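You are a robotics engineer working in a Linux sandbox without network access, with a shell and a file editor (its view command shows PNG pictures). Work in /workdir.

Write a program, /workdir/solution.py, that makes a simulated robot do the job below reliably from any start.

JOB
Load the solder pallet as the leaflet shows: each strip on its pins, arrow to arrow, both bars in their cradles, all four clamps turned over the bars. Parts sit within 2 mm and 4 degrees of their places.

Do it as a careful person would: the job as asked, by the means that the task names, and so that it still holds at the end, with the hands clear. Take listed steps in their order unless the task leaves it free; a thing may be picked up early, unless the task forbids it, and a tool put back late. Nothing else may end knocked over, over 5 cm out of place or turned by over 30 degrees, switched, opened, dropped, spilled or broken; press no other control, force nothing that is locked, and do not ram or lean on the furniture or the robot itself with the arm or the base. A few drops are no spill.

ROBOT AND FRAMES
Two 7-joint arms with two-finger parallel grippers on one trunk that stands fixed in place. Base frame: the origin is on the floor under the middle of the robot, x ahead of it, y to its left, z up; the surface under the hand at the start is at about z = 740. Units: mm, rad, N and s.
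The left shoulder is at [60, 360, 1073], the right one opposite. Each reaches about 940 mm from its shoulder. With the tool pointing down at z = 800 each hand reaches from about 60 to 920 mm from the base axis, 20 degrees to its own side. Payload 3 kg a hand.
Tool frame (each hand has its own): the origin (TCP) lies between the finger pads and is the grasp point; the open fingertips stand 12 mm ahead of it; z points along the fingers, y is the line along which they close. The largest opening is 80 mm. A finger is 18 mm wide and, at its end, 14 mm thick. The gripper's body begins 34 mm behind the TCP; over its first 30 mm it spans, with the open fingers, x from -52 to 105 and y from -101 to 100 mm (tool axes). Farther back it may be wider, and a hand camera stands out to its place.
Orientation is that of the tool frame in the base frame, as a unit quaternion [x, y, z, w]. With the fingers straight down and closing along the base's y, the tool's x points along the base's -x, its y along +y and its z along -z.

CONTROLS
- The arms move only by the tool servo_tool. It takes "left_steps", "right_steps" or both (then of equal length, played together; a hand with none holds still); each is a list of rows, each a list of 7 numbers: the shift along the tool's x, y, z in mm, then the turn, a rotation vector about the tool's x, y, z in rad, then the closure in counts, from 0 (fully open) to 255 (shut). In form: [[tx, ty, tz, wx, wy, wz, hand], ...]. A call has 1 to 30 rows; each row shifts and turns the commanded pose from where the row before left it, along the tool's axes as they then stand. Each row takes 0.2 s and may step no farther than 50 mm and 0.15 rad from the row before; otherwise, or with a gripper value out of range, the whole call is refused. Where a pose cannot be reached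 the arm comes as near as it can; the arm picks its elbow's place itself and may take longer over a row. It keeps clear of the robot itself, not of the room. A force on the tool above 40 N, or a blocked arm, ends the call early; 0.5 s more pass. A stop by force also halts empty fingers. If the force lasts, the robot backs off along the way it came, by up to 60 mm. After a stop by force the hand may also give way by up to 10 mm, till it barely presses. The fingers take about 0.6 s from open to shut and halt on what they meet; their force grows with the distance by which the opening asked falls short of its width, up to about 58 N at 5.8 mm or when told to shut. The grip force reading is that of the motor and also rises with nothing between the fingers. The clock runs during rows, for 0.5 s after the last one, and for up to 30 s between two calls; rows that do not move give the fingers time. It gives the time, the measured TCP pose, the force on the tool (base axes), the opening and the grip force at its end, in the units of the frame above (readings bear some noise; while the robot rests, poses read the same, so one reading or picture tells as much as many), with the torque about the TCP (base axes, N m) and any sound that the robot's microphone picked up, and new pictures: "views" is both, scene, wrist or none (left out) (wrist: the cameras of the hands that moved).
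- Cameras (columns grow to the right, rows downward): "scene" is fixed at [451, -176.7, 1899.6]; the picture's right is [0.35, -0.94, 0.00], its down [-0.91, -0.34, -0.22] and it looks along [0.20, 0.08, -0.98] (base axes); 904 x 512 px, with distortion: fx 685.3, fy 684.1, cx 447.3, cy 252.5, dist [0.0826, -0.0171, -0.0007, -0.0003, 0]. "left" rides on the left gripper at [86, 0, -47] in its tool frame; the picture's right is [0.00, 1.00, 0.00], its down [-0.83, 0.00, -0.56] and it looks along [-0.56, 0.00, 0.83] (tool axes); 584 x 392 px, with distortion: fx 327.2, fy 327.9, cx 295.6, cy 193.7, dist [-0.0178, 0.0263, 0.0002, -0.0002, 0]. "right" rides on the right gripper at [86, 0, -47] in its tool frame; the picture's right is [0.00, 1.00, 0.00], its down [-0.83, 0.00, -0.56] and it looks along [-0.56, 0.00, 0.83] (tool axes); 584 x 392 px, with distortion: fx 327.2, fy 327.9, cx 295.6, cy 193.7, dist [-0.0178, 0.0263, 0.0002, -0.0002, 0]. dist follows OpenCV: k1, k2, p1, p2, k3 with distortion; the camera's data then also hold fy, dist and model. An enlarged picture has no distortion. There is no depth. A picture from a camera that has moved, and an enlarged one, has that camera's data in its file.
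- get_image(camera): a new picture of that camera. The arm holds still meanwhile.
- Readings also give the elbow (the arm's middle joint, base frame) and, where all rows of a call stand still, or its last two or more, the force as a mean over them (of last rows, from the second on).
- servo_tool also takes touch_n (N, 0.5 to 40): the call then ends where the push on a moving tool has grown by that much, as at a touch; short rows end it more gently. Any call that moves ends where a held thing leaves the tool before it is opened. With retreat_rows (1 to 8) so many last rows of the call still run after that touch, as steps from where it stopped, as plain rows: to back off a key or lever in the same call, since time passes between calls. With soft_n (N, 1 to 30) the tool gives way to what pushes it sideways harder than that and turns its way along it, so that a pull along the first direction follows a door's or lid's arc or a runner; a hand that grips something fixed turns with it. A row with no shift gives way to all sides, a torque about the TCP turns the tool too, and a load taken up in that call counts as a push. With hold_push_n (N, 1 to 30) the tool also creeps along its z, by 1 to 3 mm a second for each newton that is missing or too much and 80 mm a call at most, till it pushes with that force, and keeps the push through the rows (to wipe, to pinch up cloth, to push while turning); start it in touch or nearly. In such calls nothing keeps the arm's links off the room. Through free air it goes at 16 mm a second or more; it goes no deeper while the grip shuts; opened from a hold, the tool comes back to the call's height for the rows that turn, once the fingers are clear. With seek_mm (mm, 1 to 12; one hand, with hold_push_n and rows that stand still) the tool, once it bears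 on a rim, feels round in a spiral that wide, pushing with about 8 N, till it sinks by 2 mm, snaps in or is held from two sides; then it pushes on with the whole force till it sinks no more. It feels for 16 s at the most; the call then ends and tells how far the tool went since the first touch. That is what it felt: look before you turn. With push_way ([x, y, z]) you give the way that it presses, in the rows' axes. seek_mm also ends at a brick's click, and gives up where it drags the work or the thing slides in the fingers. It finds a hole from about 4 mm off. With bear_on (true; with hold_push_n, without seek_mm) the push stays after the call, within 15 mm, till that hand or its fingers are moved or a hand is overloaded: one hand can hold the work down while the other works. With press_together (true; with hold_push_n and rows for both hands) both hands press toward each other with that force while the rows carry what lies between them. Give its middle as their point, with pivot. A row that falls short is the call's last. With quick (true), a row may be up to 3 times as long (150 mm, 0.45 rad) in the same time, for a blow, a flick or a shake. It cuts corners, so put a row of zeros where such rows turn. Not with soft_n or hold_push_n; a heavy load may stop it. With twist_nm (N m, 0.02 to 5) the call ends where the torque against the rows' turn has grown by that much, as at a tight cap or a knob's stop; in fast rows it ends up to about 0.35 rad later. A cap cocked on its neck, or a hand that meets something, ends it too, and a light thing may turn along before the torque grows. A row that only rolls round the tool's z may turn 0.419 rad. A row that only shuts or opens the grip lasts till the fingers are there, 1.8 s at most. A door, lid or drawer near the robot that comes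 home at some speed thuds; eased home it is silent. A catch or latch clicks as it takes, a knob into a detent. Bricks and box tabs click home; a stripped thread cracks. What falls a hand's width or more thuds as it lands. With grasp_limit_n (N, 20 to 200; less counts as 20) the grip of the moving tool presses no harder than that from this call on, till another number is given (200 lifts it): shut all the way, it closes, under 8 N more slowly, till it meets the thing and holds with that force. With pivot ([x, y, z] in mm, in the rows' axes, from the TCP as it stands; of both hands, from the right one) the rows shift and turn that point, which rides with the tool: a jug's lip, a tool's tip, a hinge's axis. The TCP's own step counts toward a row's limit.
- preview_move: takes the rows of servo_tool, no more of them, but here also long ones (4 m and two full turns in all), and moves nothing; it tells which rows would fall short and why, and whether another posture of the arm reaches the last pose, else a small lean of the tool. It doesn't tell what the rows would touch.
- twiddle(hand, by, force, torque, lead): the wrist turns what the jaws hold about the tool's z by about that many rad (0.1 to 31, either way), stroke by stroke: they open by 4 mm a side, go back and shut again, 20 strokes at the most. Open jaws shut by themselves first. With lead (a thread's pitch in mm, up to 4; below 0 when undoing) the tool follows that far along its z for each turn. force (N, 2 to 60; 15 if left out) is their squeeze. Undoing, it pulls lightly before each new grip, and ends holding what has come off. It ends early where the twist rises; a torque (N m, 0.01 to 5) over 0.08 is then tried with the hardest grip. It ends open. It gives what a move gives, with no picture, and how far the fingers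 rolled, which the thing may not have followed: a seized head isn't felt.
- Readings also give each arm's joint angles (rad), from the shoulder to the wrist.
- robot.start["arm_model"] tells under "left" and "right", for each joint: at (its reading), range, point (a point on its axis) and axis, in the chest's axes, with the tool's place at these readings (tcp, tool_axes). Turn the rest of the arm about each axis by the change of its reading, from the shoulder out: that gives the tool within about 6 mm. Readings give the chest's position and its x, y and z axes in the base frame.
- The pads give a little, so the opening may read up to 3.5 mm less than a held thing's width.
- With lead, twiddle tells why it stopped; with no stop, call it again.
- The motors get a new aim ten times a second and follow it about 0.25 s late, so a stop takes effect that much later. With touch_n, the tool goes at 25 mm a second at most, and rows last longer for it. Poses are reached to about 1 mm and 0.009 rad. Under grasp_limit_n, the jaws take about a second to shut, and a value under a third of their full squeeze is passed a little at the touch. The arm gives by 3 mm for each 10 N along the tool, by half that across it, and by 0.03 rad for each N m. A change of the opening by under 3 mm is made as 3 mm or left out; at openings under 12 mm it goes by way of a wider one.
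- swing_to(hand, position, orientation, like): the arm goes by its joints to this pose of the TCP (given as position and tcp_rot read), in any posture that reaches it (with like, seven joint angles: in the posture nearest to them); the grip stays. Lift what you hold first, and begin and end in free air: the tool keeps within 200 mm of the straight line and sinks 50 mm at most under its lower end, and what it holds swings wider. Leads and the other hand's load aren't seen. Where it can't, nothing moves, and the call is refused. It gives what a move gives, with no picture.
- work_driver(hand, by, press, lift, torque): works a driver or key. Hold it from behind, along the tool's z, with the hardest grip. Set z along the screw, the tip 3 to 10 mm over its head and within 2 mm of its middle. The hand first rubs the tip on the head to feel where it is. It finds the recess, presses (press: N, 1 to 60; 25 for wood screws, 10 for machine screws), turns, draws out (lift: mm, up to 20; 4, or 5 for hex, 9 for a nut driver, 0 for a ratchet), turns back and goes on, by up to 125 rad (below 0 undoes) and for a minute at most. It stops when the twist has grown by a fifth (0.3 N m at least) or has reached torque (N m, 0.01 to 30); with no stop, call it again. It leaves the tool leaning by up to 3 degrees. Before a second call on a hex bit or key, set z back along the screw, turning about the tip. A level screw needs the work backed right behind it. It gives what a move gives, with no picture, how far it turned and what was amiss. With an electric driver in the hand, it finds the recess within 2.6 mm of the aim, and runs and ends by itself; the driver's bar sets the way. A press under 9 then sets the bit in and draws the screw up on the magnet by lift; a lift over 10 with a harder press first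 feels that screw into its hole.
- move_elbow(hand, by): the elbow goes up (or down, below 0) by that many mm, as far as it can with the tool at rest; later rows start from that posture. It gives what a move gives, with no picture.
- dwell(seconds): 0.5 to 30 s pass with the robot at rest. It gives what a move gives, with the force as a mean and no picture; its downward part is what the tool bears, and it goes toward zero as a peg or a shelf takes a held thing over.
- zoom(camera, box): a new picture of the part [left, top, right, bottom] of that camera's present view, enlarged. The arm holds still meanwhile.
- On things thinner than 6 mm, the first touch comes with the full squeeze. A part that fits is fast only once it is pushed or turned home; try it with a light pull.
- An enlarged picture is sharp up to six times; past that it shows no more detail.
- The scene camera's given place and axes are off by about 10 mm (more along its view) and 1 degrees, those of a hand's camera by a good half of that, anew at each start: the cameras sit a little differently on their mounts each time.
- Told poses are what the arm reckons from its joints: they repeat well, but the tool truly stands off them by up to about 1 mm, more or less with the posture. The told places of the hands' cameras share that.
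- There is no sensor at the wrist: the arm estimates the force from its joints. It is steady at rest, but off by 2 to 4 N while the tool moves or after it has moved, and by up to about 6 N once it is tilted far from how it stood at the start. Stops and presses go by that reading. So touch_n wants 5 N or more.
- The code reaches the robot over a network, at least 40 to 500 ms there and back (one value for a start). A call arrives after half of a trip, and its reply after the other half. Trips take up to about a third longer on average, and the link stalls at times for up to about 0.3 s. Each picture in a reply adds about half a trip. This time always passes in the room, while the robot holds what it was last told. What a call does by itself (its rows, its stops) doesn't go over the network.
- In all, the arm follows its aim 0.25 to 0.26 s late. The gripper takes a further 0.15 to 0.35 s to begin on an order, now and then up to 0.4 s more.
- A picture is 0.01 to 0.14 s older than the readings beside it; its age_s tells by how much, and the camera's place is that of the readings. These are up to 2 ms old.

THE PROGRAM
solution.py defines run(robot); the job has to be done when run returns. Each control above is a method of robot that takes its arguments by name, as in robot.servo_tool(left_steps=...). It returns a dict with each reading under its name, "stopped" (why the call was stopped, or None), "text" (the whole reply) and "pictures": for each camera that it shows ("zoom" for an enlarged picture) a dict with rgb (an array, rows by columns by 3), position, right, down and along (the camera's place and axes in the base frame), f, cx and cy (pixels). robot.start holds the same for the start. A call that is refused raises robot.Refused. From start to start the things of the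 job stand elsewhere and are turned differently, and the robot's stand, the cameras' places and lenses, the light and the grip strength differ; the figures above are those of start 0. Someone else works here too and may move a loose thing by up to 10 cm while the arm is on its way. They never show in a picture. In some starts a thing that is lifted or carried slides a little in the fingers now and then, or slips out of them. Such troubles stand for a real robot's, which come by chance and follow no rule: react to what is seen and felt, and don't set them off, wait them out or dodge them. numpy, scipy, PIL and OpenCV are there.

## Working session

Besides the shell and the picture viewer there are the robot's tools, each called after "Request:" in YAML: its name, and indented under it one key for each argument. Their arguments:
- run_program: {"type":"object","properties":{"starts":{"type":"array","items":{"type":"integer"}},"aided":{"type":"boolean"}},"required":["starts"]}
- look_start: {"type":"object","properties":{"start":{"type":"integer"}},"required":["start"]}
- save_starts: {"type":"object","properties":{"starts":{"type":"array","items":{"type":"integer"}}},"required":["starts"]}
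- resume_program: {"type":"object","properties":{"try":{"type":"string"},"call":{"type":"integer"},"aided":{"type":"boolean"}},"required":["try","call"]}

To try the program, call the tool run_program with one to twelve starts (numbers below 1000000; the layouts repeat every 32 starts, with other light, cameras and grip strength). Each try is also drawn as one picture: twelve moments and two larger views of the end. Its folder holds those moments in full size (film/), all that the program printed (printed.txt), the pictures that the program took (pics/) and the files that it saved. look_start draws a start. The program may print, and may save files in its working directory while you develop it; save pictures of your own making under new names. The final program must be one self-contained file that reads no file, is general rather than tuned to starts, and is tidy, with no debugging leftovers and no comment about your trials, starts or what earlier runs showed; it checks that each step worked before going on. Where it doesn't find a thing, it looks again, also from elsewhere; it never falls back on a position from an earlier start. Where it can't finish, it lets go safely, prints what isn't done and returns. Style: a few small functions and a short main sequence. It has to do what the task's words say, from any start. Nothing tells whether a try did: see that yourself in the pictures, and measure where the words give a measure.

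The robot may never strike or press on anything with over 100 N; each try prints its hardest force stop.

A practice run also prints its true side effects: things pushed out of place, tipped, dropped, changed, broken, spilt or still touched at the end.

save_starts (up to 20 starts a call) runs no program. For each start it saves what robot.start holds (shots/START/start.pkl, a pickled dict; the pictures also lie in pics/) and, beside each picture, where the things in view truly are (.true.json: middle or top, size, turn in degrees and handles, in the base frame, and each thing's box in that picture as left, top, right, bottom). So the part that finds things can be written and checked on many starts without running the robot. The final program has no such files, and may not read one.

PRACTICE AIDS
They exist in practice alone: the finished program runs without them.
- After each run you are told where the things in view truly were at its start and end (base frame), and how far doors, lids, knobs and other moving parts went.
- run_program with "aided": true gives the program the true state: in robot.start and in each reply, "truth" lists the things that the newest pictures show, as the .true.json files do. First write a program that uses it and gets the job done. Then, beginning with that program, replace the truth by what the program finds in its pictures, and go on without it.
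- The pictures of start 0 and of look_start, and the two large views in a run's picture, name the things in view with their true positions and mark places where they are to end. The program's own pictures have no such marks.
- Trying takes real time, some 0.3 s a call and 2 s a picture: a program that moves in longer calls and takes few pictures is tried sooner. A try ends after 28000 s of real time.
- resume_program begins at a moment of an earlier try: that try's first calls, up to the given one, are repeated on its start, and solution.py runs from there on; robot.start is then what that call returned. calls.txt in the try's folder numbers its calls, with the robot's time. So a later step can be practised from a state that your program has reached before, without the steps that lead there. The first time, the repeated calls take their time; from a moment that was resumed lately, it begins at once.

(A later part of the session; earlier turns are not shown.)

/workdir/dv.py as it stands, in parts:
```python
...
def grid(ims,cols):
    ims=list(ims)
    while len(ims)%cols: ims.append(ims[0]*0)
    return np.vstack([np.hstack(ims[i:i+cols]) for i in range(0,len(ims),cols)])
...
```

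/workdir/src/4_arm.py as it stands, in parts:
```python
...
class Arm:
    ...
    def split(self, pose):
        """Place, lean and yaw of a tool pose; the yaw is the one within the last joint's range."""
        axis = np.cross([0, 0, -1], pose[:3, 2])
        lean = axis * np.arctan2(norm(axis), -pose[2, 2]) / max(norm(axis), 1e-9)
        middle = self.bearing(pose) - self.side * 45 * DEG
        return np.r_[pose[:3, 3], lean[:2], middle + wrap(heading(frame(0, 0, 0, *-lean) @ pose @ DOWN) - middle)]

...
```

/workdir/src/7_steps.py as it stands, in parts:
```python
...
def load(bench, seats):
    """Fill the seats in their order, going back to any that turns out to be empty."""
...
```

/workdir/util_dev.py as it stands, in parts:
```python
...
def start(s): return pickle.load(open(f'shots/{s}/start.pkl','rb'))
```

```bash
cd /workdir && cat src/8_main.py src/9_dev.py build.sh ed.py; cat lg.sh lg2.sh; cat t9.py t13.py t10.py dv.py t6.py
```

```text
# ---------------------------------------------------------------- the job

def clear_hands(bench):
    for arm in sorted(bench.arms, key=lambda arm: not arm.has_part()):
        set_aside(bench, arm)
        travel(bench, arm, arm.rest, opening=80)


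def report(bench):
    undone = [f"a {seat.model.name} is not in its place" for seat in SEATS if seat not in bench.filled]
    undone += ["a clamp is not turned over its bar" for clamp in CLAMPS if clamp not in bench.shut]
    print("Not done: " + "; ".join(undone) if undone else "The pallet is loaded and clamped.")


def run(robot):
    bench = Bench(robot)
    try:
        search_pallet(bench)
        for arm in bench.arms[::-1]:
            calibrate(bench, arm)
        survey(bench)
        load(bench, STRIP_SEATS)
        load(bench, SEATS)
        for clamp in CLAMPS:
            close_clamp(bench, clamp)
        check_seats(bench)
    except (Unfinished, robot.Refused) as problem:
        print("Stopped:", problem)
    clear_hands(bench)
    report(bench)

# ================= development logging
import pickle as _pk, time as _tm, traceback as _tb
_LOG=open('log.txt','w'); _PICS=[]; _DEPTH=[0]; _ST={}
def _fmt(v):
    if isinstance(v,np.ndarray) and v.shape==(4,4):
        z=np.degrees(np.arccos(np.clip(abs(v[2,2]),0,1)))
        return '[%.1f %.1f %.1f h%.1f t%.1f]'%(*v[:3,3],np.degrees(heading(v if v[2,2]>0 else v@DOWN)),z)
    if isinstance(v,np.ndarray): return str(v.round(2).tolist()) if v.size<13 else ''
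    if isinstance(v,Part): return v.model.name+_fmt(v.pose)
    if isinstance(v,Carry): return 'Carry(%s %s %s c%.1f %s)'%(v.arm.hand,_fmt(v.part),_fmt(v.grasp),v.cost,_fmt(v.spot))
    if isinstance(v,Drag): return 'Drag(%s %s %s %s)'%(v.arm.hand,_fmt(v.part),_fmt(v.press),_fmt(v.shift))
    if isinstance(v,Model): return v.name
    if isinstance(v,Arm): return v.hand
    if isinstance(v,(Bench,View)): return ''
    if isinstance(v,(list,tuple)): return '('+' '.join(_fmt(x) for x in v[:9])+')'
    if isinstance(v,float): return '%.2f'%v
    return str(v)
def _log(*a): _LOG.write('  '*_DEPTH[0]+' '.join(_fmt(x) for x in a)+'\n'); _LOG.flush()
def _trace(name,enter=True):
    if name not in globals(): return
    f=globals()[name]
    def g(*a,**k):
        if enter: _log('>'+name,*a)
        _DEPTH[0]+=1; t=_tm.process_time()
        try: r=f(*a,**k)
        finally: _DEPTH[0]-=1
        _log('<'+name,r,'%.1fs'%(_tm.process_time()-t)); return r
    globals()[name]=g
for _n in ('calibrate','survey','pick','seat_part','put_down','drag','close_clamp','load','search_pallet','set_aside','check_seats','inspect','recover','turn_over'): _trace(_n)
for _n in ('fit_mount','track_pallet','find_held','plan','spot_again','clamp_angle','is_seated','spot','plan_turn'): _trace(_n,False)
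_app=Arm.approach
def _app2(self,goal,*hs):
    for h in hs:
        _app(self,goal,h); e=unframe(inv(raised(goal,h))@self.pose); _log('err',np.r_[e[:3],np.degrees(e[3:])])
Arm.approach=_app2
_al=align
def align(view,model,*a,**k):
    f=_al(view,model,*a,**k)
    c=_tb.extract_stack()[-2].name
    if c in ('track_pallet','is_seated','find_held','clamp_angle') and (c!='find_held' or f.outline>0.5): _log('fit',model,f.pose,float(f.outline),float(f.detail),len(f.marks[0]),int(f.evidence))
    return f
_cg=check_grip
def check_grip(arm,view):
    g=arm.grasp; r=_cg(arm,view)
    if r is not None:
        e=unframe(inv(arm.grasp)@g); _log('slide',arm.held,np.r_[(inv(arm.grasp)-inv(g))[:3,3],np.degrees(e[3:])])
    return r
_look=Arm.look
def _look2(self):
    v=_look(self); b=_ST.get('bench'); 
    _PICS.append(dict(pic=v.lens,tool=v.tool,width=self.width,mount=self.mount,gains=self.gains,table=self.table,hand=self.hand,pallet=b.pallet,held=self.held and self.held.name,grasp=self.grasp,filled=[SEATS.index(s) for s in b.filled],tag='/'.join(f.name for f in _tb.extract_stack()[:-1] if f.name not in('g','run','_run','<module>'))[-60:],truth=_ST.get('truth')))
    _log('pic',len(_PICS)-1); return v
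Arm.look=_look2
_binit=Bench.__init__
def _binit2(self,robot): _ST['bench']=self; _binit(self,robot)
Bench.__init__=_binit2
class _Robot:
    def __init__(s,r): s.r=r; s.start=r.start; s.Refused=r.Refused; s.n=0; _ST['truth']=r.start.get('truth')
    def __getattr__(s,n):
        def f(**k):
            rep=getattr(s.r,n)(**k); s.n+=1
            if rep.get('truth'): _ST['truth']=rep['truth']
            if n!='get_image' and n!='preview_move':
                h='left' if 'left_steps' in k or k.get('hand')=='left' else 'right'
                a=[x for x in _ST['bench'].arms if x.hand==h][0]
                T=frame(*rep[h+'_position'],*Rotation.from_quat(rep[h+'_tcp_rot']).as_rotvec())
                snd=[l for l in rep['text'].split('\n') if 'sound' in l or 'heard' in l]
                _log('.%d'%s.n,h[0],T,'w',rep[h+'_width'],'F',str(rep[h+'_force']),'j',str([round(x,1) for x in rep[h+'_joint angles']]),'t',rep['clock'],('STOP '+rep['stopped'][:110]) if rep['stopped'] else '',*snd)
            return rep
        return f
_run=run
def run(robot):
    try: _run(_Robot(robot))
    except Exception: _log(_tb.format_exc()); raise
    finally:
        b=_ST['bench']; _log('END',*b.loose)
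        _pk.dump(dict(pics=_PICS,bare=b.bare,backdrop=b.backdrop,loose=[(p.model.name,p.pose) for p in b.loose],pallet=b.pallet,mount=[a.mount for a in b.arms]),open('pics.pkl','wb'))
#!/bin/bash
cd /workdir
if [ "$1" = final ]; then cat src/[1-8]_*.py > solution.py; else cat src/[1-9]_*.py > solution.py; fi
python3 -c "import ast;ast.parse(open('solution.py').read())" && wc -l solution.py
def sub(p,*pairs):
    p='/workdir/src/'+p; s=open(p).read()
    for a,b in pairs:
        assert s.count(a)==1,(p,a,s.count(a))
        s=s.replace(a,b)
    open(p,'w').write(s)
def func(p,name,new):
    """replace a top-level def/class by new text"""
    import re
    p='/workdir/src/'+p; s=open(p).read()
    m=re.search(r'^(def|class) %s\b.*?(?=^\S|\Z)'%name,s,re.S|re.M); assert m,name
    s=s[:m.start()]+(new.strip('\n')+'\n\n\n' if new else '')+s[m.end():]
    open(p,'w').write(s.rstrip('\n')+'\n')
#!/bin/bash
# brief log
grep -v '^ *\.[0-9]* .* t [0-9.]* $\|^ *err\|^ *fit \|^ *pic ' $1/log.txt | cut -c1-${2:-170}
#!/bin/bash
./lg.sh $1 ${2:-150} | grep -v "is_seated True\|search_pallet\|find_held\|check_seats\|<survey\|>load\|<load\|>pick\|<pick True\|spot_again True\|>seat_part\|set_aside\|<close_clamp"
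from dv import *
R=loadrun(sys.argv[1]); p=R['pics'][int(sys.argv[2])]; m={'g':GREEN_STRIP,'b':BLUE_STRIP,'r':BAR}[sys.argv[3]]
v=mkview(p); tb=table_colour(v,p['table']); print(p['gains'],p['table'],tb)
mid=list(map(float,sys.argv[4:6])) if sys.argv[4:] else p['tool'][:2,3]
im=bgr(v,1.5)
for r in candidates(v,m,tb,mid,40,5):
    sc=v.lens['f']/norm(r[:3,3]-v.pose[:3,3])
    f=align(v,m,r,FLAT,(max(8*sc,6),5,3,2)); print(r[:2,3],f.pose[:2,3],f.outline,f.detail,lies_free(v,m,f.pose,tb)); draw(im,v,m,f.pose,sc=1.5)
lk=cv2.resize(np.uint8(np.dstack([likeness(v.rgb,m.shade,tb)*255,table_like(v.rgb,tb)*200,0*v.open])),None,fx=1.5,fy=1.5)
cv2.imwrite('pics/t9.png',np.hstack([im,lk]))
from dv import *
ims=[]
for a in sys.argv[1:]:
    run,idx=a.split(':'); R=loadrun('runs/'+run)
    for i in map(int,idx.split(',')):
        p=R['pics'][i]; v=mkview(p); im=bgr(v,2)
        g=[g for c,g in grasps(BAR)][0]
        e=level_pose(p['tool']@inv(g),p['pallet'][2,3])
        xs=np.arange(-20,20,0.5); s=np.array([support(v,BAR,e@frame(x)) for x in xs]); print(run,i,p['tag'][-20:],' '.join('%d'%q for q in s[::2]))
        f=find_parts(v,BAR,p['table'],e[:2,3],40,p['pallet'][2,3]); print([unframe(inv(e)@q).round(1) for _,q in f])
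        draw(im,v,BAR,e,sc=2)
        for _,q in f: draw(im,v,BAR,q,(0,255,0),sc=2)
        im=im[:,2*215:2*375].copy(); cv2.putText(im,'%s %d'%(run,i),(4,14),0,0.5,(0,255,255),1); ims.append(im)
cv2.imwrite('pics/t6.png',grid(ims,6))
from dv import *
class B(Bench):
    def __init__(s,p): s.pallet=p['pallet']; s.filled={SEATS[i] for i in p['filled']}; s.loose=[]
def sil(view,pose,block):
    hull=cv2.convexHull(np.int32(16*view.pixels(apply(pose,corners(block)))))
    return cv2.fillConvexPoly(np.zeros(view.open.shape,np.uint8),hull,1,shift=4)*view.open>0
for run in sys.argv[1:] if __name__=="__main__" else ():
  R=loadrun(run)
  for i,p in enumerate(R['pics']):
    if not p['tag'].endswith('close_clamp'): continue
    v=mkview(p); b=B(p); pal=track_pallet(b,v)
    if pal is None: print(i,None); continue
    clamp=min(CLAMPS,key=lambda c:apart(clamp_frame(pal,c,0),p['tool']))
    red=(v.rgb[...,0]>1.8*v.rgb[...,1]+5)&sil(v,clamp_frame(pal,clamp,0),box(0,0,20,20,26,48))
    out=[]
    for W in (WING,box(0,0,14,3.5,28,45),box(0,0,13.5,3.2,28,45.5)):
        sc=[]
        A=np.arange(-10,101,1)
        for a in A:
            s=sil(v,clamp_frame(pal,clamp,a*DEG),W); sc.append((s&red).sum()/max((s|red).sum(),1))
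        k=np.argmax(sc); out.append('%4d %.2f (%.2f %.2f)'%(A[k],sc[k],sc[max(k-5,0)],sc[min(k+5,110)]))
    print(i,clamp,*out)
import pickle,sys,numpy as np,cv2,importlib.util,glob
src=''.join(open(f).read() for f in sorted(glob.glob('/workdir/src/[1-8]_*.py')))
exec(compile(src,'sol','exec'))
def loadrun(d): return pickle.load(open(d+'/pics.pkl','rb'))
def mkview(p,mount=None,gains=None): return View(p['pic'],p['tool'],p['width'],p['mount'] if mount is None else mount,p['gains'] if gains is None else gains)
def draw(img,view,model,pose,col=(255,0,255),sc=1):
    for u in view.pixels(apply(pose,model.edges[:,:3])): cv2.circle(img,(int(round(u[0]*sc+(sc-1)/2)),int(round(u[1]*sc+(sc-1)/2))),1,col,-1)
def bgr(view,sc=1): 
    im=np.ascontiguousarray(view.lens['rgb'][...,::-1])
    return cv2.resize(im,None,fx=sc,fy=sc,interpolation=cv2.INTER_CUBIC) if sc!=1 else im
def grid(ims,cols):
    ims=list(ims)
    while len(ims)%cols: ims.append(ims[0]*0)
    return np.vstack([np.hstack(ims[i:i+cols]) for i in range(0,len(ims),cols)])
MODELS={m.name:m for m in (BAR,BLUE_STRIP,GREEN_STRIP)}
from dv import *
R=loadrun(sys.argv[1]); ims=[]
for i in map(int,sys.argv[2:]):
    p=R['pics'][i]; v=mkview(p); im=bgr(v,1.5); cv2.putText(im,'%d %s'%(i,p['tag'][-40:]),(4,14),0,0.5,(0,255,255),1)
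    if p['held']: draw(im,v,MODELS[p['held']],p['tool']@inv(p['grasp']),sc=1.5)
    ims.append(im)
cv2.imwrite('pics/t6.png',grid(ims,2))
```

```bash
cd /workdir && ls runs | tail -20; ./lg2.sh runs/016_start99 150 | sed -n 1,400p | grep -n "" | sed -n 60,170p
```

```text
008_start52
009_start2
010_start2
011_start13
011_start2
011_start30
011_start9
012_start13
012_start30
013_start13
014_start13
014_start30
015_start70
015_start84
016_start100
016_start102
016_start107
016_start113
016_start123
016_start99
60:  <seat_part True 0.2s
61:  <track_pallet [765.0 -71.0 740.0 h-0.5 t0.0] 0.1s
62:  <plan Carry(left green strip[675.1 341.6 740.1 h28.7 t0.0] [-24.0 0.0 22.6 h0.0 t0.0] c2.0 None) 0.0s
63:    slide green strip [0.29, 0.94, 1.31, 0.01, 1.02, 0.4]
64:    <track_pallet [765.2 -69.9 740.1 h-0.1 t0.0] 0.1s
65:    slide green strip [6.03, -0.51, 5.8, 0.09, 11.52, 0.72]
66:    slide green strip [-6.22, 0.79, -6.04, -0.1, -11.12, -0.44]
67:    <track_pallet [765.5 -69.5 740.4 h-0.1 t0.0] 0.1s
68:    slide green strip [0.42, -0.05, 0.0, -0.02, 0.18, -0.32]
69:    <track_pallet [765.1 -69.8 740.3 h-0.2 t0.0] 0.1s
70:    slide green strip [0.0, -0.1, -0.26, -0.02, -0.18, -0.16]
71:  <seat_part True 2.2s
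72:  <track_pallet [765.8 -69.5 740.3 h0.0 t0.0] 0.1s
73:    <track_pallet [764.8 -69.8 739.4 h-0.6 t0.0] 0.1s
74:    <is_seated False 0.1s
75:    <track_pallet [764.6 -70.9 739.6 h-0.5 t0.0] 0.2s
76:    <is_seated False 0.0s
77:  <plan Carry(right bar[868.4 -493.6 740.1 h114.3 t0.0] [-56.0 0.0 18.7 h0.0 t5.0] c3.7 None) 0.0s
78:    .202 r [846.2 -439.9 784.2 h-66.0 t5.0] w 0.00 F [-1.3, 0.2, 0.3] j [-2.8, -1.5, 2.1, 0.9, 1.1, 1.2, 0.8] t 480.20 STOP stopped in row 4 (right ha
79:    >survey 
80:        <track_pallet [764.7 -69.8 739.4 h-0.5 t0.0] 0.2s
81:        <is_seated False 0.1s
82:        <track_pallet [764.5 -70.8 739.5 h-0.5 t0.0] 0.1s
83:        <is_seated False 0.1s
84:  <pick False 6.4s
85:  <plan Carry(right bar[866.7 -492.6 740.1 h113.3 t0.0] [-56.0 0.0 18.7 h0.0 t5.0] c3.7 None) 0.0s
86:    slide bar [-0.57, 0.15, 0.05, 0.02, -0.0, 0.27]
87:    <track_pallet [764.8 -69.6 739.4 h-0.7 t0.0] 0.2s
88:    slide bar [0.38, -0.21, -0.03, 0.01, -0.0, 0.13]
89:    <track_pallet [764.7 -69.5 739.7 h-0.7 t0.1] 0.1s
90:    slide bar [0.05, -0.01, -0.0, 0.02, -0.0, 0.21]
91:    <track_pallet [764.7 -69.3 739.5 h-0.7 t0.0] 0.1s
92:    slide bar [-0.6, -0.2, 0.05, -0.01, 0.0, -0.12]
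93:    <track_pallet [765.0 -69.3 739.4 h-0.7 t0.0] 0.1s
94:    slide bar [-0.11, 0.05, 0.01, 0.01, -0.0, 0.13]
95:    <track_pallet [764.8 -69.4 739.8 h-0.6 t0.1] 0.1s
96:    slide bar [17.43, 0.14, -1.55, -0.02, 0.0, -0.17]
97:  <seat_part False 1.7s
98:    >put_down  right [810.0 -270.0 740.1 h0.0 t0.0]
99:      slide bar [-16.04, -0.03, 1.43, 0.01, -0.0, 0.11]
100:    <put_down True 0.2s
101:  >survey 
102:      <track_pallet [764.9 -69.7 739.4 h-0.5 t0.0] 0.1s
103:      <is_seated False 0.0s
104:      <track_pallet [764.6 -70.6 739.5 h-0.5 t0.0] 0.2s
105:      <is_seated False 0.0s
106:  <plan Carry(right bar[810.7 -271.3 740.1 h-0.2 t0.0] [-56.0 0.0 18.7 h0.0 t5.0] c3.7 None) 0.0s
107:    slide bar [-1.36, -0.2, 0.13, -0.02, -0.0, -0.2]
108:    <track_pallet [764.4 -69.7 740.0 h-0.2 t0.1] 0.1s
109:    slide bar [17.96, 0.06, -1.66, 0.0, -0.0, 0.0]
110:    slide bar [-16.58, 0.19, 1.53, 0.02, -0.0, 0.23]
111:    <track_pallet [763.9 -69.6 739.3 h-0.8 t0.0] 0.1s
112:    slide bar [-0.27, -0.03, 0.02, 0.01, -0.0, 0.06]
113:    <track_pallet [763.7 -69.5 739.5 h-0.9 t0.0] 0.1s
114:    slide bar [16.59, 0.39, -1.53, 0.03, -0.0, 0.29]
115:    slide bar [-13.42, 0.17, 1.24, 0.01, 0.0, 0.13]
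116:    <track_pallet [763.2 -69.4 739.3 h-1.2 t0.0] 0.1s
117:    slide bar [-2.84, 0.1, 0.26, -0.0, -0.0, -0.01]
118:    <track_pallet [763.1 -69.4 739.8 h-1.1 t0.1] 0.1s
119:  <seat_part False 1.8s
120:    >put_down  right [810.0 -330.0 740.1 h0.0 t0.0]
121:      slide bar [0.47, 0.27, -0.04, 0.01, -0.0, 0.06]
122:    <put_down True 0.2s
123:  >survey 
124:      <track_pallet [763.3 -69.6 739.3 h-1.0 t0.0] 0.1s
125:      <is_seated False 0.1s
126:      <track_pallet [763.0 -70.5 739.6 h-1.0 t0.0] 0.1s
127:      <is_seated False 0.0s
128:  <plan Carry(right bar[810.8 -331.9 740.1 h-0.0 t0.0] [-56.0 0.0 18.7 h0.0 t5.0] c3.7 None) 0.0s
129:    slide bar [-0.65, 0.14, 0.06, 0.04, 0.0, 0.4]
130:    <track_pallet [763.4 -69.4 739.3 h-1.3 t0.0] 0.2s
131:    slide bar [0.51, 0.02, -0.05, 0.02, 0.0, 0.2]
132:    <track_pallet [763.2 -69.7 739.6 h-1.3 t0.1] 0.2s
133:    slide bar [-0.12, 0.01, 0.01, 0.0, 0.0, 0.05]
134:    <track_pallet [763.2 -69.5 739.5 h-1.3 t0.0] 0.1s
135:    .364 r [823.3 -126.5 779.0 h89.7 t5.8] w 13.40 F [-1.2, -1.2, 1.3] j [-2.6, -1.4, 2.4, 0.7, 0.9, 1.2, -1.5] t 834.10 STOP stopped in row 11 (right
136:    slide bar [-0.05, -0.1, 0.0, 0.01, 0.0, 0.08]
137:    <track_pallet [763.2 -69.3 739.5 h-1.3 t0.0] 0.2s
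138:    slide bar [-1.3, 0.01, 0.12, -0.0, -0.0, -0.02]
139:    <track_pallet [762.9 -69.3 739.4 h-1.3 t0.0] 0.1s
140:  <seat_part False 1.9s
141:    >put_down  right [810.0 -270.0 740.1 h0.0 t0.0]
142:      slide bar [2.16, 0.16, -0.2, 0.0, -0.0, 0.01]
143:    <put_down True 0.2s
144:  >survey 
145:      <track_pallet [763.0 -69.9 739.3 h-1.2 t0.0] 0.1s
146:      <is_seated False 0.1s
147:      <track_pallet [762.5 -70.9 739.5 h-1.2 t0.0] 0.1s
148:      <is_seated False 0.1s
149:  <plan Carry(right bar[810.1 -270.8 740.1 h-0.1 t0.0] [-46.0 0.0 18.7 h0.0 t5.0] c2.8 None) 0.0s
150:    <spot_again False 0.3s
151:    >survey 
152:        <track_pallet [763.0 -69.7 739.2 h-1.2 t0.0] 0.1s
153:        <is_seated False 0.0s
154:        <track_pallet [762.6 -70.9 739.4 h-1.2 t0.0] 0.1s
155:        <is_seated False 0.0s
156:  <pick False 6.3s
157:  <plan Carry(right bar[809.9 -270.7 740.1 h-0.1 t0.0] [-46.0 0.0 18.7 h0.0 t5.0] c2.8 None) 0.0s
158:    <spot_again False 0.3s
159:    >survey 
160:        <track_pallet [762.8 -69.8 739.3 h-1.2 t0.0] 0.1s
161:        <is_seated False 0.1s
162:        <track_pallet [762.6 -70.9 739.4 h-1.1 t0.0] 0.3s
163:        <is_seated False 0.1s
164:  <pick False 6.3s
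165:  <plan Carry(right bar[810.1 -270.8 740.1 h-0.1 t0.0] [-46.0 0.0 18.7 h0.0 t5.0] c2.8 None) 0.0s
166:    <spot_again False 0.3s
167:    >survey 
168:        <track_pallet [762.9 -69.8 739.3 h-1.2 t0.0] 0.1s
169:        <is_seated False 0.0s
170:        <track_pallet [762.6 -70.6 739.5 h-1.1 t0.0] 0.1s
```

```bash
cd /workdir && python3 t9.py runs/016_start99 116 r 810 -270; python3 t6.py runs/016_start99 116 124 198 302; grep -n "STOP" runs/016_start99/log.txt | cut -c1-260 | head -8
```

```text
[0.977596  1.0059476 1.0172993] [176.68916 164.28232 132.47852] [177.48364 164.07173 132.27731]
[ 838. -270.] [ 841.29535465 -270.07668136] 0.42567567567567566 0.18181818181818182 True
499:    .202 r [846.2 -439.9 784.2 h-66.0 t5.0] w 0.00 F [-1.3, 0.2, 0.3] j [-2.8, -1.5, 2.1, 0.9, 1.1, 1.2, 0.8] t 480.20 STOP stopped in row 4 (right hand): the held thing left the tool; the commanded pose is now the measured one
897:    .364 r [823.3 -126.5 779.0 h89.7 t5.8] w 13.40 F [-1.2, -1.2, 1.3] j [-2.6, -1.4, 2.4, 0.7, 0.9, 1.2, -1.5] t 834.10 STOP stopped in row 11 (right hand): the force on the tool changed by as much as was asked; the commanded pose now 
1353:    .541 r [759.3 -317.1 820.8 h5.2 t4.8] w 0.00 F [-0.9, -0.5, -0.5] j [-0.7, 1.0, 0.9, 1.6, -1.0, 0.9, 0.5] t 1249.80 STOP stopped in row 4 (right hand): the held thing left the tool; the commanded pose is now the measured one
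1395:    .553 r [415.8 -402.0 1052.0 h2.1 t1.1] w 80.10 F [-1.6, -0.5, 0.5] j [-2.2, 1.0, 2.2, 2.6, -0.8, 1.4, 0.5] t 1276.70 STOP stopped in row 11 (right hand): the arm was blocked; the commanded pose is now the measured one
1398:    .556 r [415.5 -402.9 1052.4 h1.9 t1.0] w 80.10 F [0.0, -0.6, 0.4] j [-2.2, 0.9, 2.2, 2.6, -0.7, 1.3, 0.5] t 1284.60 STOP stopped in row 4 (right hand): the arm was blocked (forearm on something outside); the commanded pose is now t
1538:    .609 r [410.9 -406.8 1053.1 h1.7 t0.7] w 80.10 F [-0.1, 0.1, -0.3] j [-2.2, 1.0, 2.2, 2.6, -0.8, 1.4, 0.5] t 1394.80 STOP stopped in row 11 (right hand): the arm was blocked; the commanded pose is now the measured one
1539:    .610 l [590.2 184.7 1072.0 h-17.5 t7.3] w 79.80 F [3.4, -1.0, 0.5] j [-0.8, 0.3, 1.3, 1.9, -0.3, 1.3, 0.2] t 1398.00 STOP stopped in row 11 (right hand): the arm was blocked (forearm on something outside); the commanded pose is now 
1541:    .612 r [401.7 -412.3 1052.1 h1.4 t0.4] w 80.10 F [-0.1, 0.1, 1.8] j [-2.3, 1.0, 2.3, 2.7, -0.7, 1.3, 0.5] t 1402.00 STOP stopped in row 4 (right hand): the arm was blocked (forearm on something outside); the commanded pose is now t
```

View /workdir/pics/t9.png

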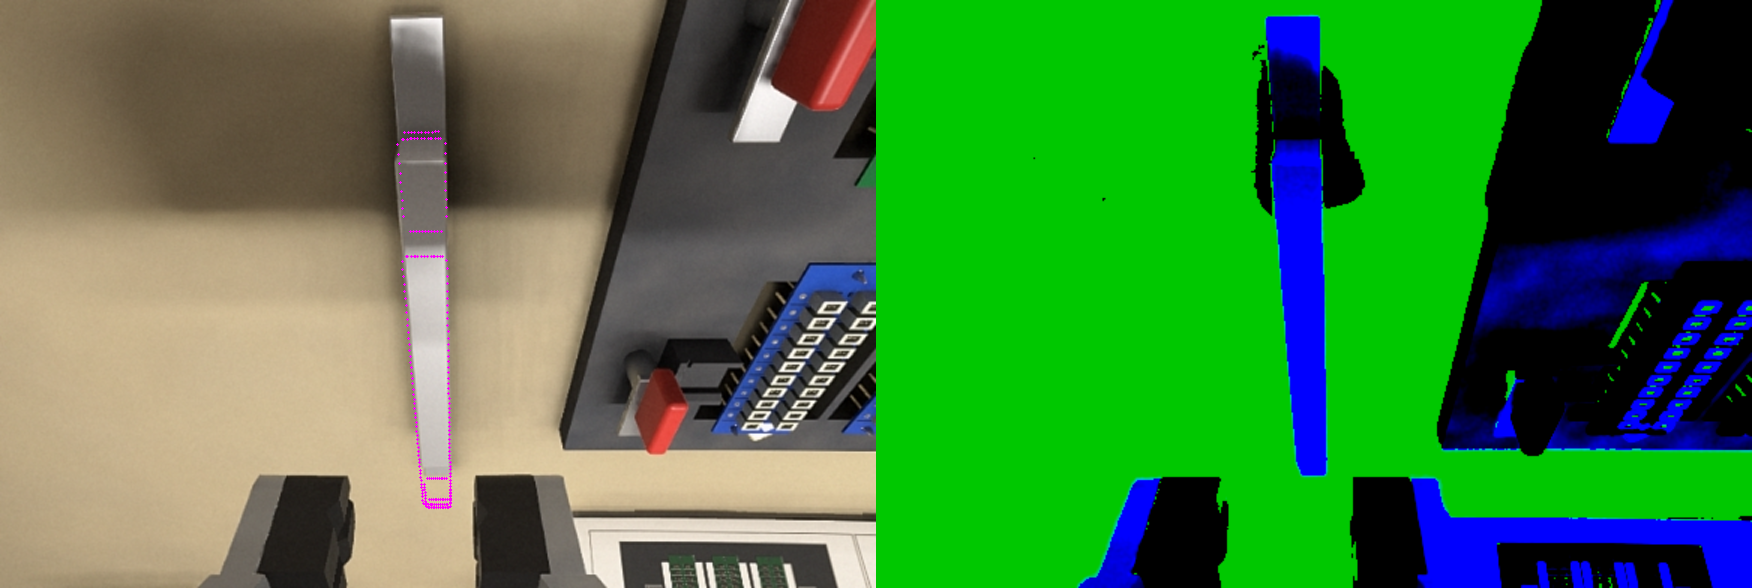

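```bash
cd /workdir && awk 'NR>=575 && NR<=660' runs/016_start99/log.txt | grep -v "fit pallet" | cut -c1-150
```

```text
      fit bar [824.6 -70.1 800.5 h89.4 t0.1] 0.69 0.62 25 2013
    <find_held [824.6 -70.1 800.5 h89.4 t0.1] 0.1s
    slide bar [0.38, -0.21, -0.03, 0.01, -0.0, 0.13]
    <track_pallet [764.7 -69.5 739.7 h-0.7 t0.1] 0.1s
    .234 r [824.6 -126.9 795.4 h89.8 t5.2] w 13.40 F [-0.6, -2.0, -0.7] j [-2.6, -1.4, 2.3, 0.7, 1.0, 1.2, -1.5] t 560.00 
    err [0.53, 0.21, 0.22, 0.06, -0.07, -0.1]
    .235 r [824.7 -125.9 790.2 h89.8 t5.2] w 13.40 F [-0.9, -2.0, -0.3] j [-2.6, -1.4, 2.3, 0.7, 1.0, 1.2, -1.5] t 561.40 
    err [-0.45, 0.11, 0.5, 0.06, -0.07, -0.1]
    .236 r [825.2 -127.0 786.5 h89.3 t5.0] w 13.40 F [0.4, -1.7, 0.2] j [-2.6, -1.4, 2.3, 0.7, 1.0, 1.2, -1.5] t 562.70 
    err [0.57, -0.39, -0.39, 0.08, 0.09, 0.47]
    .237 r [824.9 -126.5 779.4 h89.9 t5.8] w 13.40 F [0.1, -2.3, 5.1] j [-2.6, -1.4, 2.3, 0.7, 1.0, 1.2, -1.5] t 566.00 
    .238 r [824.9 -126.4 790.8 h89.7 t4.9] w 13.40 F [0.1, -0.1, 0.5] j [-2.6, -1.4, 2.3, 0.7, 1.0, 1.2, -1.5] t 567.60 
    .239 r [825.0 -126.0 818.3 h89.7 t5.0] w 13.40 F [0.1, -0.7, 0.3] j [-2.5, -1.4, 2.3, 0.7, 0.9, 1.3, -1.5] t 569.80 
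    pic 70
      fit bar [824.8 -70.0 799.2 h89.1 t0.3] 0.77 0.59 24 2303
    <find_held [824.8 -70.0 799.2 h89.1 t0.3] 0.1s
    slide bar [0.05, -0.01, -0.0, 0.02, -0.0, 0.21]
    <track_pallet [764.7 -69.3 739.5 h-0.7 t0.0] 0.1s
    .241 r [824.9 -126.3 794.4 h89.9 t5.3] w 13.40 F [1.3, -2.3, 1.1] j [-2.5, -1.4, 2.3, 0.7, 1.0, 1.2, -1.5] t 572.60 
    err [0.21, 0.09, 1.09, 0.14, -0.16, 0.01]
    .242 r [824.5 -126.4 790.8 h90.4 t5.2] w 13.40 F [0.9, -1.6, 1.0] j [-2.6, -1.4, 2.3, 0.7, 1.0, 1.2, -1.6] t 573.90 
    err [0.19, 0.5, -0.31, 0.04, -0.08, -0.48]
    .243 r [825.0 -125.9 786.2 h89.9 t5.1] w 13.40 F [0.8, -0.7, 0.7] j [-2.6, -1.4, 2.3, 0.7, 1.0, 1.2, -1.5] t 575.30 
    err [-0.3, -0.0, -0.17, 0.14, 0.0, 0.01]
    .244 r [825.9 -126.6 779.2 h89.9 t5.5] w 13.40 F [-4.8, -2.3, 7.3] j [-2.6, -1.5, 2.3, 0.6, 1.0, 1.3, -1.5] t 578.40 
    .245 r [825.9 -126.1 791.4 h89.8 t5.1] w 13.40 F [1.4, 1.3, -3.6] j [-2.6, -1.4, 2.3, 0.7, 1.0, 1.3, -1.5] t 579.90 
    .246 r [825.2 -126.7 818.6 h89.8 t5.1] w 13.40 F [0.6, -0.7, -1.0] j [-2.5, -1.4, 2.3, 0.7, 1.0, 1.3, -1.5] t 582.10 
    pic 71
      fit bar [825.0 -70.1 799.5 h89.3 t0.5] 0.69 0.60 24 1921
    <find_held [825.0 -70.1 799.5 h89.3 t0.5] 0.1s
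    slide bar [-0.6, -0.2, 0.05, -0.01, 0.0, -0.12]
    <track_pallet [765.0 -69.3 739.4 h-0.7 t0.0] 0.1s
    .248 r [825.6 -126.3 795.0 h89.8 t4.8] w 13.40 F [0.0, -1.0, 1.6] j [-2.6, -1.4, 2.3, 0.7, 1.0, 1.3, -1.5] t 584.90 
    err [-0.38, -0.65, 0.46, 0.13, 0.32, 0.05]
    .249 r [825.5 -127.3 789.8 h89.8 t5.3] w 13.40 F [0.2, -1.9, 2.1] j [-2.6, -1.4, 2.3, 0.7, 1.0, 1.2, -1.5] t 586.40 
    err [0.63, -0.55, 0.57, 0.13, -0.16, 0.05]
    .250 r [824.0 -126.1 786.7 h89.9 t5.3] w 13.40 F [-0.3, 0.1, 1.2] j [-2.5, -1.4, 2.3, 0.7, 1.0, 1.2, -1.5] t 587.70 
    err [-0.68, 0.96, -0.72, 0.13, -0.16, -0.12]
    .251 r [825.3 -127.2 778.5 h89.7 t4.7] w 13.40 F [-1.0, 0.6, 5.3] j [-2.6, -1.5, 2.3, 0.6, 1.0, 1.3, -1.5] t 591.00 
    pic 72
    <find_held None 0.1s
    .253 r [825.0 -126.9 790.8 h89.7 t5.1] w 13.40 F [-0.4, 0.9, 0.2] j [-2.6, -1.4, 2.3, 0.7, 1.0, 1.3, -1.5] t 593.40 
    .254 r [825.3 -126.6 818.5 h89.7 t5.1] w 13.40 F [-0.9, 0.4, 0.9] j [-2.5, -1.4, 2.3, 0.7, 1.0, 1.3, -1.5] t 595.60 
    pic 73
      fit bar [825.2 -69.8 799.5 h89.1 t0.4] 0.73 0.63 26 2208
    <find_held [825.2 -69.8 799.5 h89.1 t0.4] 0.1s
    slide bar [-0.11, 0.05, 0.01, 0.01, -0.0, 0.13]
    <track_pallet [764.8 -69.4 739.8 h-0.6 t0.1] 0.1s
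    .256 r [825.5 -126.9 795.8 h89.8 t4.9] w 13.40 F [0.0, -0.8, 2.7] j [-2.5, -1.4, 2.3, 0.7, 1.0, 1.3, -1.5] t 598.50 
    err [0.08, -0.37, -0.03, 0.27, 0.26, 0.31]
    .257 r [825.4 -126.8 790.5 h90.4 t5.3] w 13.40 F [0.6, 0.0, 2.4] j [-2.5, -1.4, 2.3, 0.7, 1.0, 1.3, -1.6] t 599.90 
    err [0.01, -0.27, 0.28, 0.24, -0.23, -0.34]
    .258 r [825.2 -126.7 786.2 h89.9 t5.0] w 13.40 F [0.3, -1.0, 1.5] j [-2.6, -1.4, 2.3, 0.7, 1.0, 1.3, -1.5] t 601.30 
    err [-0.11, -0.07, 0.09, -0.31, 0.18, 0.17]
    .259 r [824.8 -127.1 778.8 h90.0 t5.3] w 13.40 F [-0.3, 0.6, 4.5] j [-2.6, -1.4, 2.3, 0.7, 1.0, 1.2, -1.5] t 604.30 
    pic 74
    <find_held [824.5 -87.8 759.9 h89.5 t0.2] 0.2s
    slide bar [17.43, 0.14, -1.55, -0.02, 0.0, -0.17]
    .261 r [824.2 -127.4 792.1 h90.0 t5.4] w 13.40 F [-0.6, 0.0, -0.8] j [-2.5, -1.4, 2.3, 0.7, 1.0, 1.3, -1.6] t 606.80 
  <seat_part False 1.7s
  >set_aside  right
    >put_down  right [810.0 -270.0 740.1 h0.0 t0.0]
      .262 r [770.1 -270.9 784.3 h0.8 t5.1] w 13.40 F [0.6, -0.1, 0.0] j [-2.3, -1.2, 2.1, 1.5, 1.2, 1.0, -0.4] t 611.80 
      pic 75
        fit bar [825.4 -269.8 765.2 h0.2 t0.1] 0.81 0.80 33 1792
      <find_held [825.4 -269.8 765.2 h0.2 t0.1] 0.1s
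      slide bar [-16.04, -0.03, 1.43, 0.01, -0.0, 0.11]
      .264 r [754.7 -270.6 759.4 h0.3 t4.8] w 13.40 F [1.3, 0.7, 1.6] j [-2.3, -1.3, 2.2, 1.5, 1.2, 1.0, -0.5] t 617.90 
      .265 r [754.5 -271.0 758.2 h0.3 t5.3] w 18.50 F [0.1, 0.8, -0.1] j [-2.3, -1.3, 2.2, 1.5, 1.2, 0.9, -0.5] t 619.40 
      .266 r [754.5 -271.5 808.6 h0.3 t5.3] w 18.50 F [-0.3, 0.8, -1.0] j [-2.2, -1.2, 2.1, 1.6, 1.2, 1.0, -0.5] t 621.60 
    <put_down True 0.2s
  <set_aside None 0.2s
  >survey 
    >check_seats 
      >search_pallet 
        .267 r [678.2 -104.5 1059.5 h22.1 t9.9] w 80.10 F [-0.7, -1.2, 0.6] j [-2.0, -0.9, 1.9, 1.3, 0.7, 1.6, -0.4] t 624.90 
        pic 76
      <search_pallet  0.3s
```

```bash
cd /workdir && cat > t17.py <<'E'
import sys,re
for run in sys.argv[1:]:
    L=[l.strip() for l in open(run+'/log.txt')]
    part=None;c=None
    for i,l in enumerate(L):
        if l.startswith('<plan Carry'): c=re.search(r'Carry\((\w+) (.*?)\[.*?\] \[(\S+) \S+ \S+ \S+ (\S+)\]',l).groups()
        if l.startswith('err') and L[i-2].startswith('err') and L[i-4].startswith('err') and L[i+1].startswith('.') and c[1]=='bar':
            z=float(re.search(r'\[\S+ \S+ (\S+)',L[i-1]).group(1)); e=float(l.split(',')[2]); g=z-8.5+e
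            m=re.search(r'\[\S+ \S+ (\S+) \S+ (\S+)\].*F (\[.*?\])',L[i+1])
            nxt=[x for x in L[i+2:i+6] if x.startswith('slide') or 'find_held None' in x]
            print(run[5:],c[0],c[2],c[3],'%.1f'%(float(m.group(1))-g),m.group(2),m.group(3),nxt[0][:30] if nxt else '')
E
python3 t17.py runs/014_* runs/015_* runs/016_* | cut -c1-130 | awk '!/start99/ || ++n<12'
```

```text
014_start13 right -25.0 t0.0 2.9 t0.3 [2.0, 0.9, 7.4] 
014_start13 right -25.0 t0.0 0.7 t0.3 [-0.5, -1.5, 3.5] slide bar [0.53, 0.48, 0.29, 0
014_start13 left 25.0 t0.0 0.1 t0.4 [-1.0, 0.2, 1.9] slide bar [-0.45, 0.12, -0.4, 
014_start13 left 25.0 t0.0 1.5 t0.7 [-0.7, -1.0, 3.0] slide bar [0.45, -0.15, -0.15,
014_start13 left 25.0 t0.0 2.1 t1.2 [-2.0, -1.6, 3.4] 
014_start13 left 25.0 t0.0 2.7 t1.7 [0.0, -1.5, 4.5] 
014_start13 right -25.0 t0.0 0.5 t0.6 [1.5, -0.2, 3.9] slide bar [-0.34, 0.51, -0.94,
014_start13 right -25.0 t0.0 3.3 t1.3 [-0.3, 0.9, 1.1] 
014_start13 right -25.0 t0.0 1.0 t2.2 [0.0, -0.5, 5.4] slide bar [-0.17, -0.02, -0.12
014_start13 right -25.0 t0.0 1.3 t2.6 [0.4, 0.0, 3.1] slide bar [-0.03, 0.03, -0.02,
014_start13 right -25.0 t0.0 2.6 t3.2 [-0.1, 1.2, 0.8] 
014_start13 right -25.0 t0.0 2.1 t0.7 [-1.5, -0.6, 4.1] 
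014_start13 right -25.0 t0.0 2.0 t0.6 [-1.3, 2.5, 6.0] 
014_start13 right -25.0 t0.0 2.4 t0.6 [-4.2, 1.8, 7.0] 
014_start13 right -25.0 t0.0 0.4 t0.7 [-1.9, 2.6, 3.3] slide bar [0.32, -0.04, -0.24,
014_start30 right -25.0 t0.0 1.4 t0.9 [-2.2, 0.6, -0.7] slide bar [0.34, 0.29, 0.12, 0
014_start30 right -25.0 t0.0 0.7 t0.5 [-2.6, 1.7, 3.2] slide bar [0.09, -0.05, -0.01,
015_start84 right -36.0 t0.0 0.2 t0.5 [1.5, 0.1, 3.1] slide bar [0.66, 0.17, -0.0, -
015_start84 left 36.0 t0.0 0.4 t0.3 [-0.6, 0.7, 2.7] slide bar [0.08, -0.11, 0.0, 0
016_start100 right -36.0 t0.0 1.8 t0.8 [-5.7, -1.1, 6.7] 
016_start100 right -36.0 t0.0 0.3 t0.5 [0.0, 0.1, 0.0] slide bar [-0.2, 0.04, -0.0, -
016_start100 left 36.0 t0.0 0.8 t0.5 [0.8, 2.1, 1.2] slide bar [-0.67, 0.0, 0.0, -0
016_start102 right -36.0 t0.0 0.4 t0.4 [-0.8, 1.1, 2.7] slide bar [-0.1, -0.09, -0.0, 
016_start102 right -36.0 t0.0 0.6 t0.2 [-1.7, 0.0, 3.1] slide bar [0.18, -0.12, -0.0, 
016_start107 right -36.0 t0.0 3.9 t0.1 [-4.4, -1.1, 8.8] 
016_start107 right -36.0 t0.0 0.2 t0.2 [0.1, -0.9, 3.5] slide bar [-0.15, -0.34, -0.0,
016_start107 left 36.0 t0.0 1.9 t0.3 [0.2, 2.0, 0.1] 
016_start107 left 36.0 t0.0 0.5 t0.6 [-0.4, 2.1, 2.2] slide bar [-0.32, 0.06, -0.0, 
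016_start113 right -36.0 t0.0 1.0 t0.5 [-3.0, -1.2, 7.7] slide bar [0.98, 0.3, 0.0, -0.
016_start113 left 56.0 t0.0 2.8 t1.0 [-1.1, 1.3, 5.5] 
016_start113 left 56.0 t0.0 1.2 t1.3 [-2.1, 3.6, 5.0] slide bar [-0.02, 0.0, 0.0, 0.
016_start113 left 56.0 t0.0 0.7 t0.5 [0.2, 1.7, 1.9] slide bar [-0.15, -0.06, 0.0, 
016_start123 right -36.0 t0.0 0.0 t0.6 [-0.6, 0.3, 2.4] slide bar [-1.06, 0.09, 0.01, 
016_start123 left 36.0 t0.0 -0.1 t0.2 [-0.6, -0.2, 1.9] slide bar [-0.22, 0.16, -0.0, 
016_start99 right -56.0 t5.0 2.1 t5.9 [-2.9, -2.0, 5.0] 
016_start99 right -56.0 t5.0 1.8 t5.8 [0.1, -2.3, 5.1] 
016_start99 right -56.0 t5.0 1.7 t5.5 [-4.8, -2.3, 7.3] 
016_start99 right -56.0 t5.0 1.0 t4.7 [-1.0, 0.6, 5.3] <find_held None 0.1s
016_start99 right -56.0 t5.0 1.0 t5.3 [-0.3, 0.6, 4.5] slide bar [17.43, 0.14, -1.55,
016_start99 right -56.0 t5.0 0.4 t5.3 [2.2, -0.7, 2.5] slide bar [17.96, 0.06, -1.66,
016_start99 right -56.0 t5.0 0.9 t5.1 [3.7, -2.1, 2.2] slide bar [16.59, 0.39, -1.53,
016_start99 right -56.0 t5.0 1.2 t5.8 [0.4, -3.1, 6.9] <find_held None 0.1s
016_start99 right -56.0 t5.0 1.0 t5.3 [0.6, -0.1, 4.1] <find_held None 0.1s
016_start99 right -56.0 t5.0 1.5 t5.8 [-3.9, -3.4, 6.4] 
016_start99 right -56.0 t5.0 1.6 t5.8 [-1.2, -1.2, 1.3] 
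```

```bash
cd /workdir && python3 t6.py runs/016_start99 71 72 73 74
```

```text
(no output)
```

View /workdir/pics/t6.png

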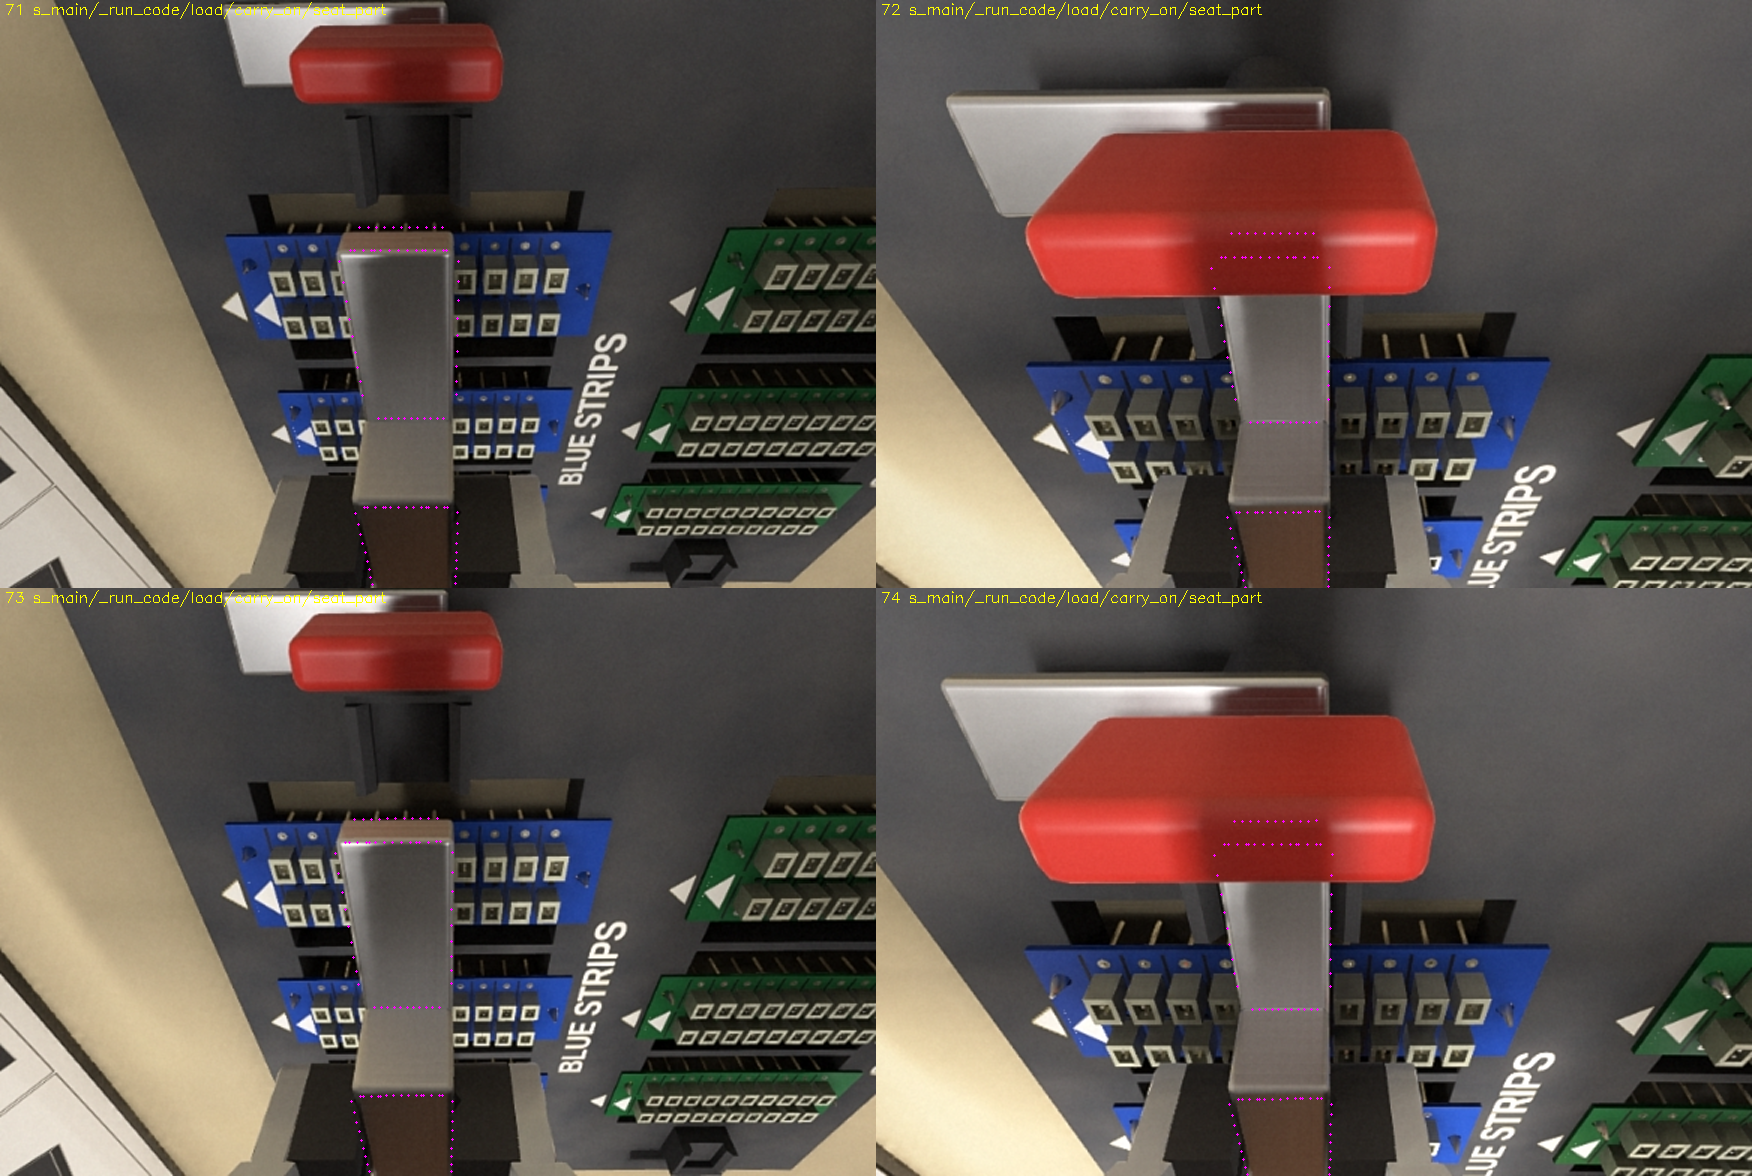

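```bash
cd /workdir && cat > t18.py <<'E'
import sys,re,numpy as np
import matplotlib; matplotlib.use('Agg'); import matplotlib.pyplot as plt
runs=sys.argv[1:]
fig,ax=plt.subplots(len(runs),2,figsize=(18,2.6*len(runs)),squeeze=False)
for k,run in enumerate(runs):
    D={'l':[],'r':[]}
    for l in open(run+'/log.txt'):
        m=re.match(r'\s*\.(\d+) (\w) \[(\S+) (\S+) (\S+) .* j (\[.*?\])',l)
        if m: D[m.group(2)].append([int(m.group(1)),*map(float,m.group(3,4,5)),*eval(m.group(6))])
    for c,h in enumerate('rl'):
        d=np.array(D[h])[:330]; s=1 if h=='l' else -1
        b=np.arctan2(d[:,2]-s*360,d[:,1]-60)
        out=326*np.sin(d[:,5])*np.sin(d[:,4]-b)
        a=ax[k,c]; a.plot(d[:,0],d[:,4],'r.-',ms=3);a.plot(d[:,0],d[:,5],'g.-',ms=3);a.plot(d[:,0],out/100,'k.-',ms=3);a.set_title(run+h,fontsize=8);a.grid()
plt.tight_layout();plt.savefig('pics/t18.png',dpi=80)
E
python3 t18.py runs/016_start99 runs/016_start123 runs/016_start100 runs/016_start113 2>&1 | tail -3; python3 - <<'E'
import pickle,glob
f=sorted(glob.glob('/workdir/shots/*/start.pkl'))[0]
d=pickle.load(open(f,'rb'))
import numpy as np
m=d['arm_model']['right']
for k,v in m.items(): print(k,np.round(v,2).tolist())
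print([k for k in d])
E
```

```text
    import matplotlib; matplotlib.use('Agg'); import matplotlib.pyplot as plt
    ^^^^^^^^^^^^^^^^^
ModuleNotFoundError: No module named 'matplotlib'
at [0.21, 0.17, 0.11, 1.99, -0.02, 0.99, 0.33]
range [[-2.86, 2.86], [-1.73, 1.73], [-2.86, 2.86], [0.1, 3.04], [-2.86, 2.86], [-0.58, 3.12], [-3.65, 2.08]]
point [[60.0, -360.0, 0.0], [60.0, -360.0, 0.0], [111.7, -348.9, 311.5], [188.8, -323.1, 297.8], [535.3, -206.0, 154.7], [535.3, -206.0, 154.7], [618.5, -177.3, 47.7]]
axis [[0.0, 0.0, 1.0], [-0.21, 0.98, 0.0], [0.16, 0.04, 0.99], [-0.31, 0.95, 0.02], [0.79, 0.27, -0.55], [-0.32, 0.95, 0.0], [-0.0, 0.0, -1.0]]Traceback (most recent call last):
  File "<stdin>", line 6, in <module>
    return _wrapfunc(a, 'round', decimals=decimals, out=out)
    return _wrapit(obj, method, *args, **kwds)
    result = getattr(arr, method)(*args, **kwds)
numpy._core._exceptions._UFuncOutputCastingError: Cannot cast ufunc 'multiply' output from dtype('float64') to dtype('bool') with casting rule 'same_kind'
```

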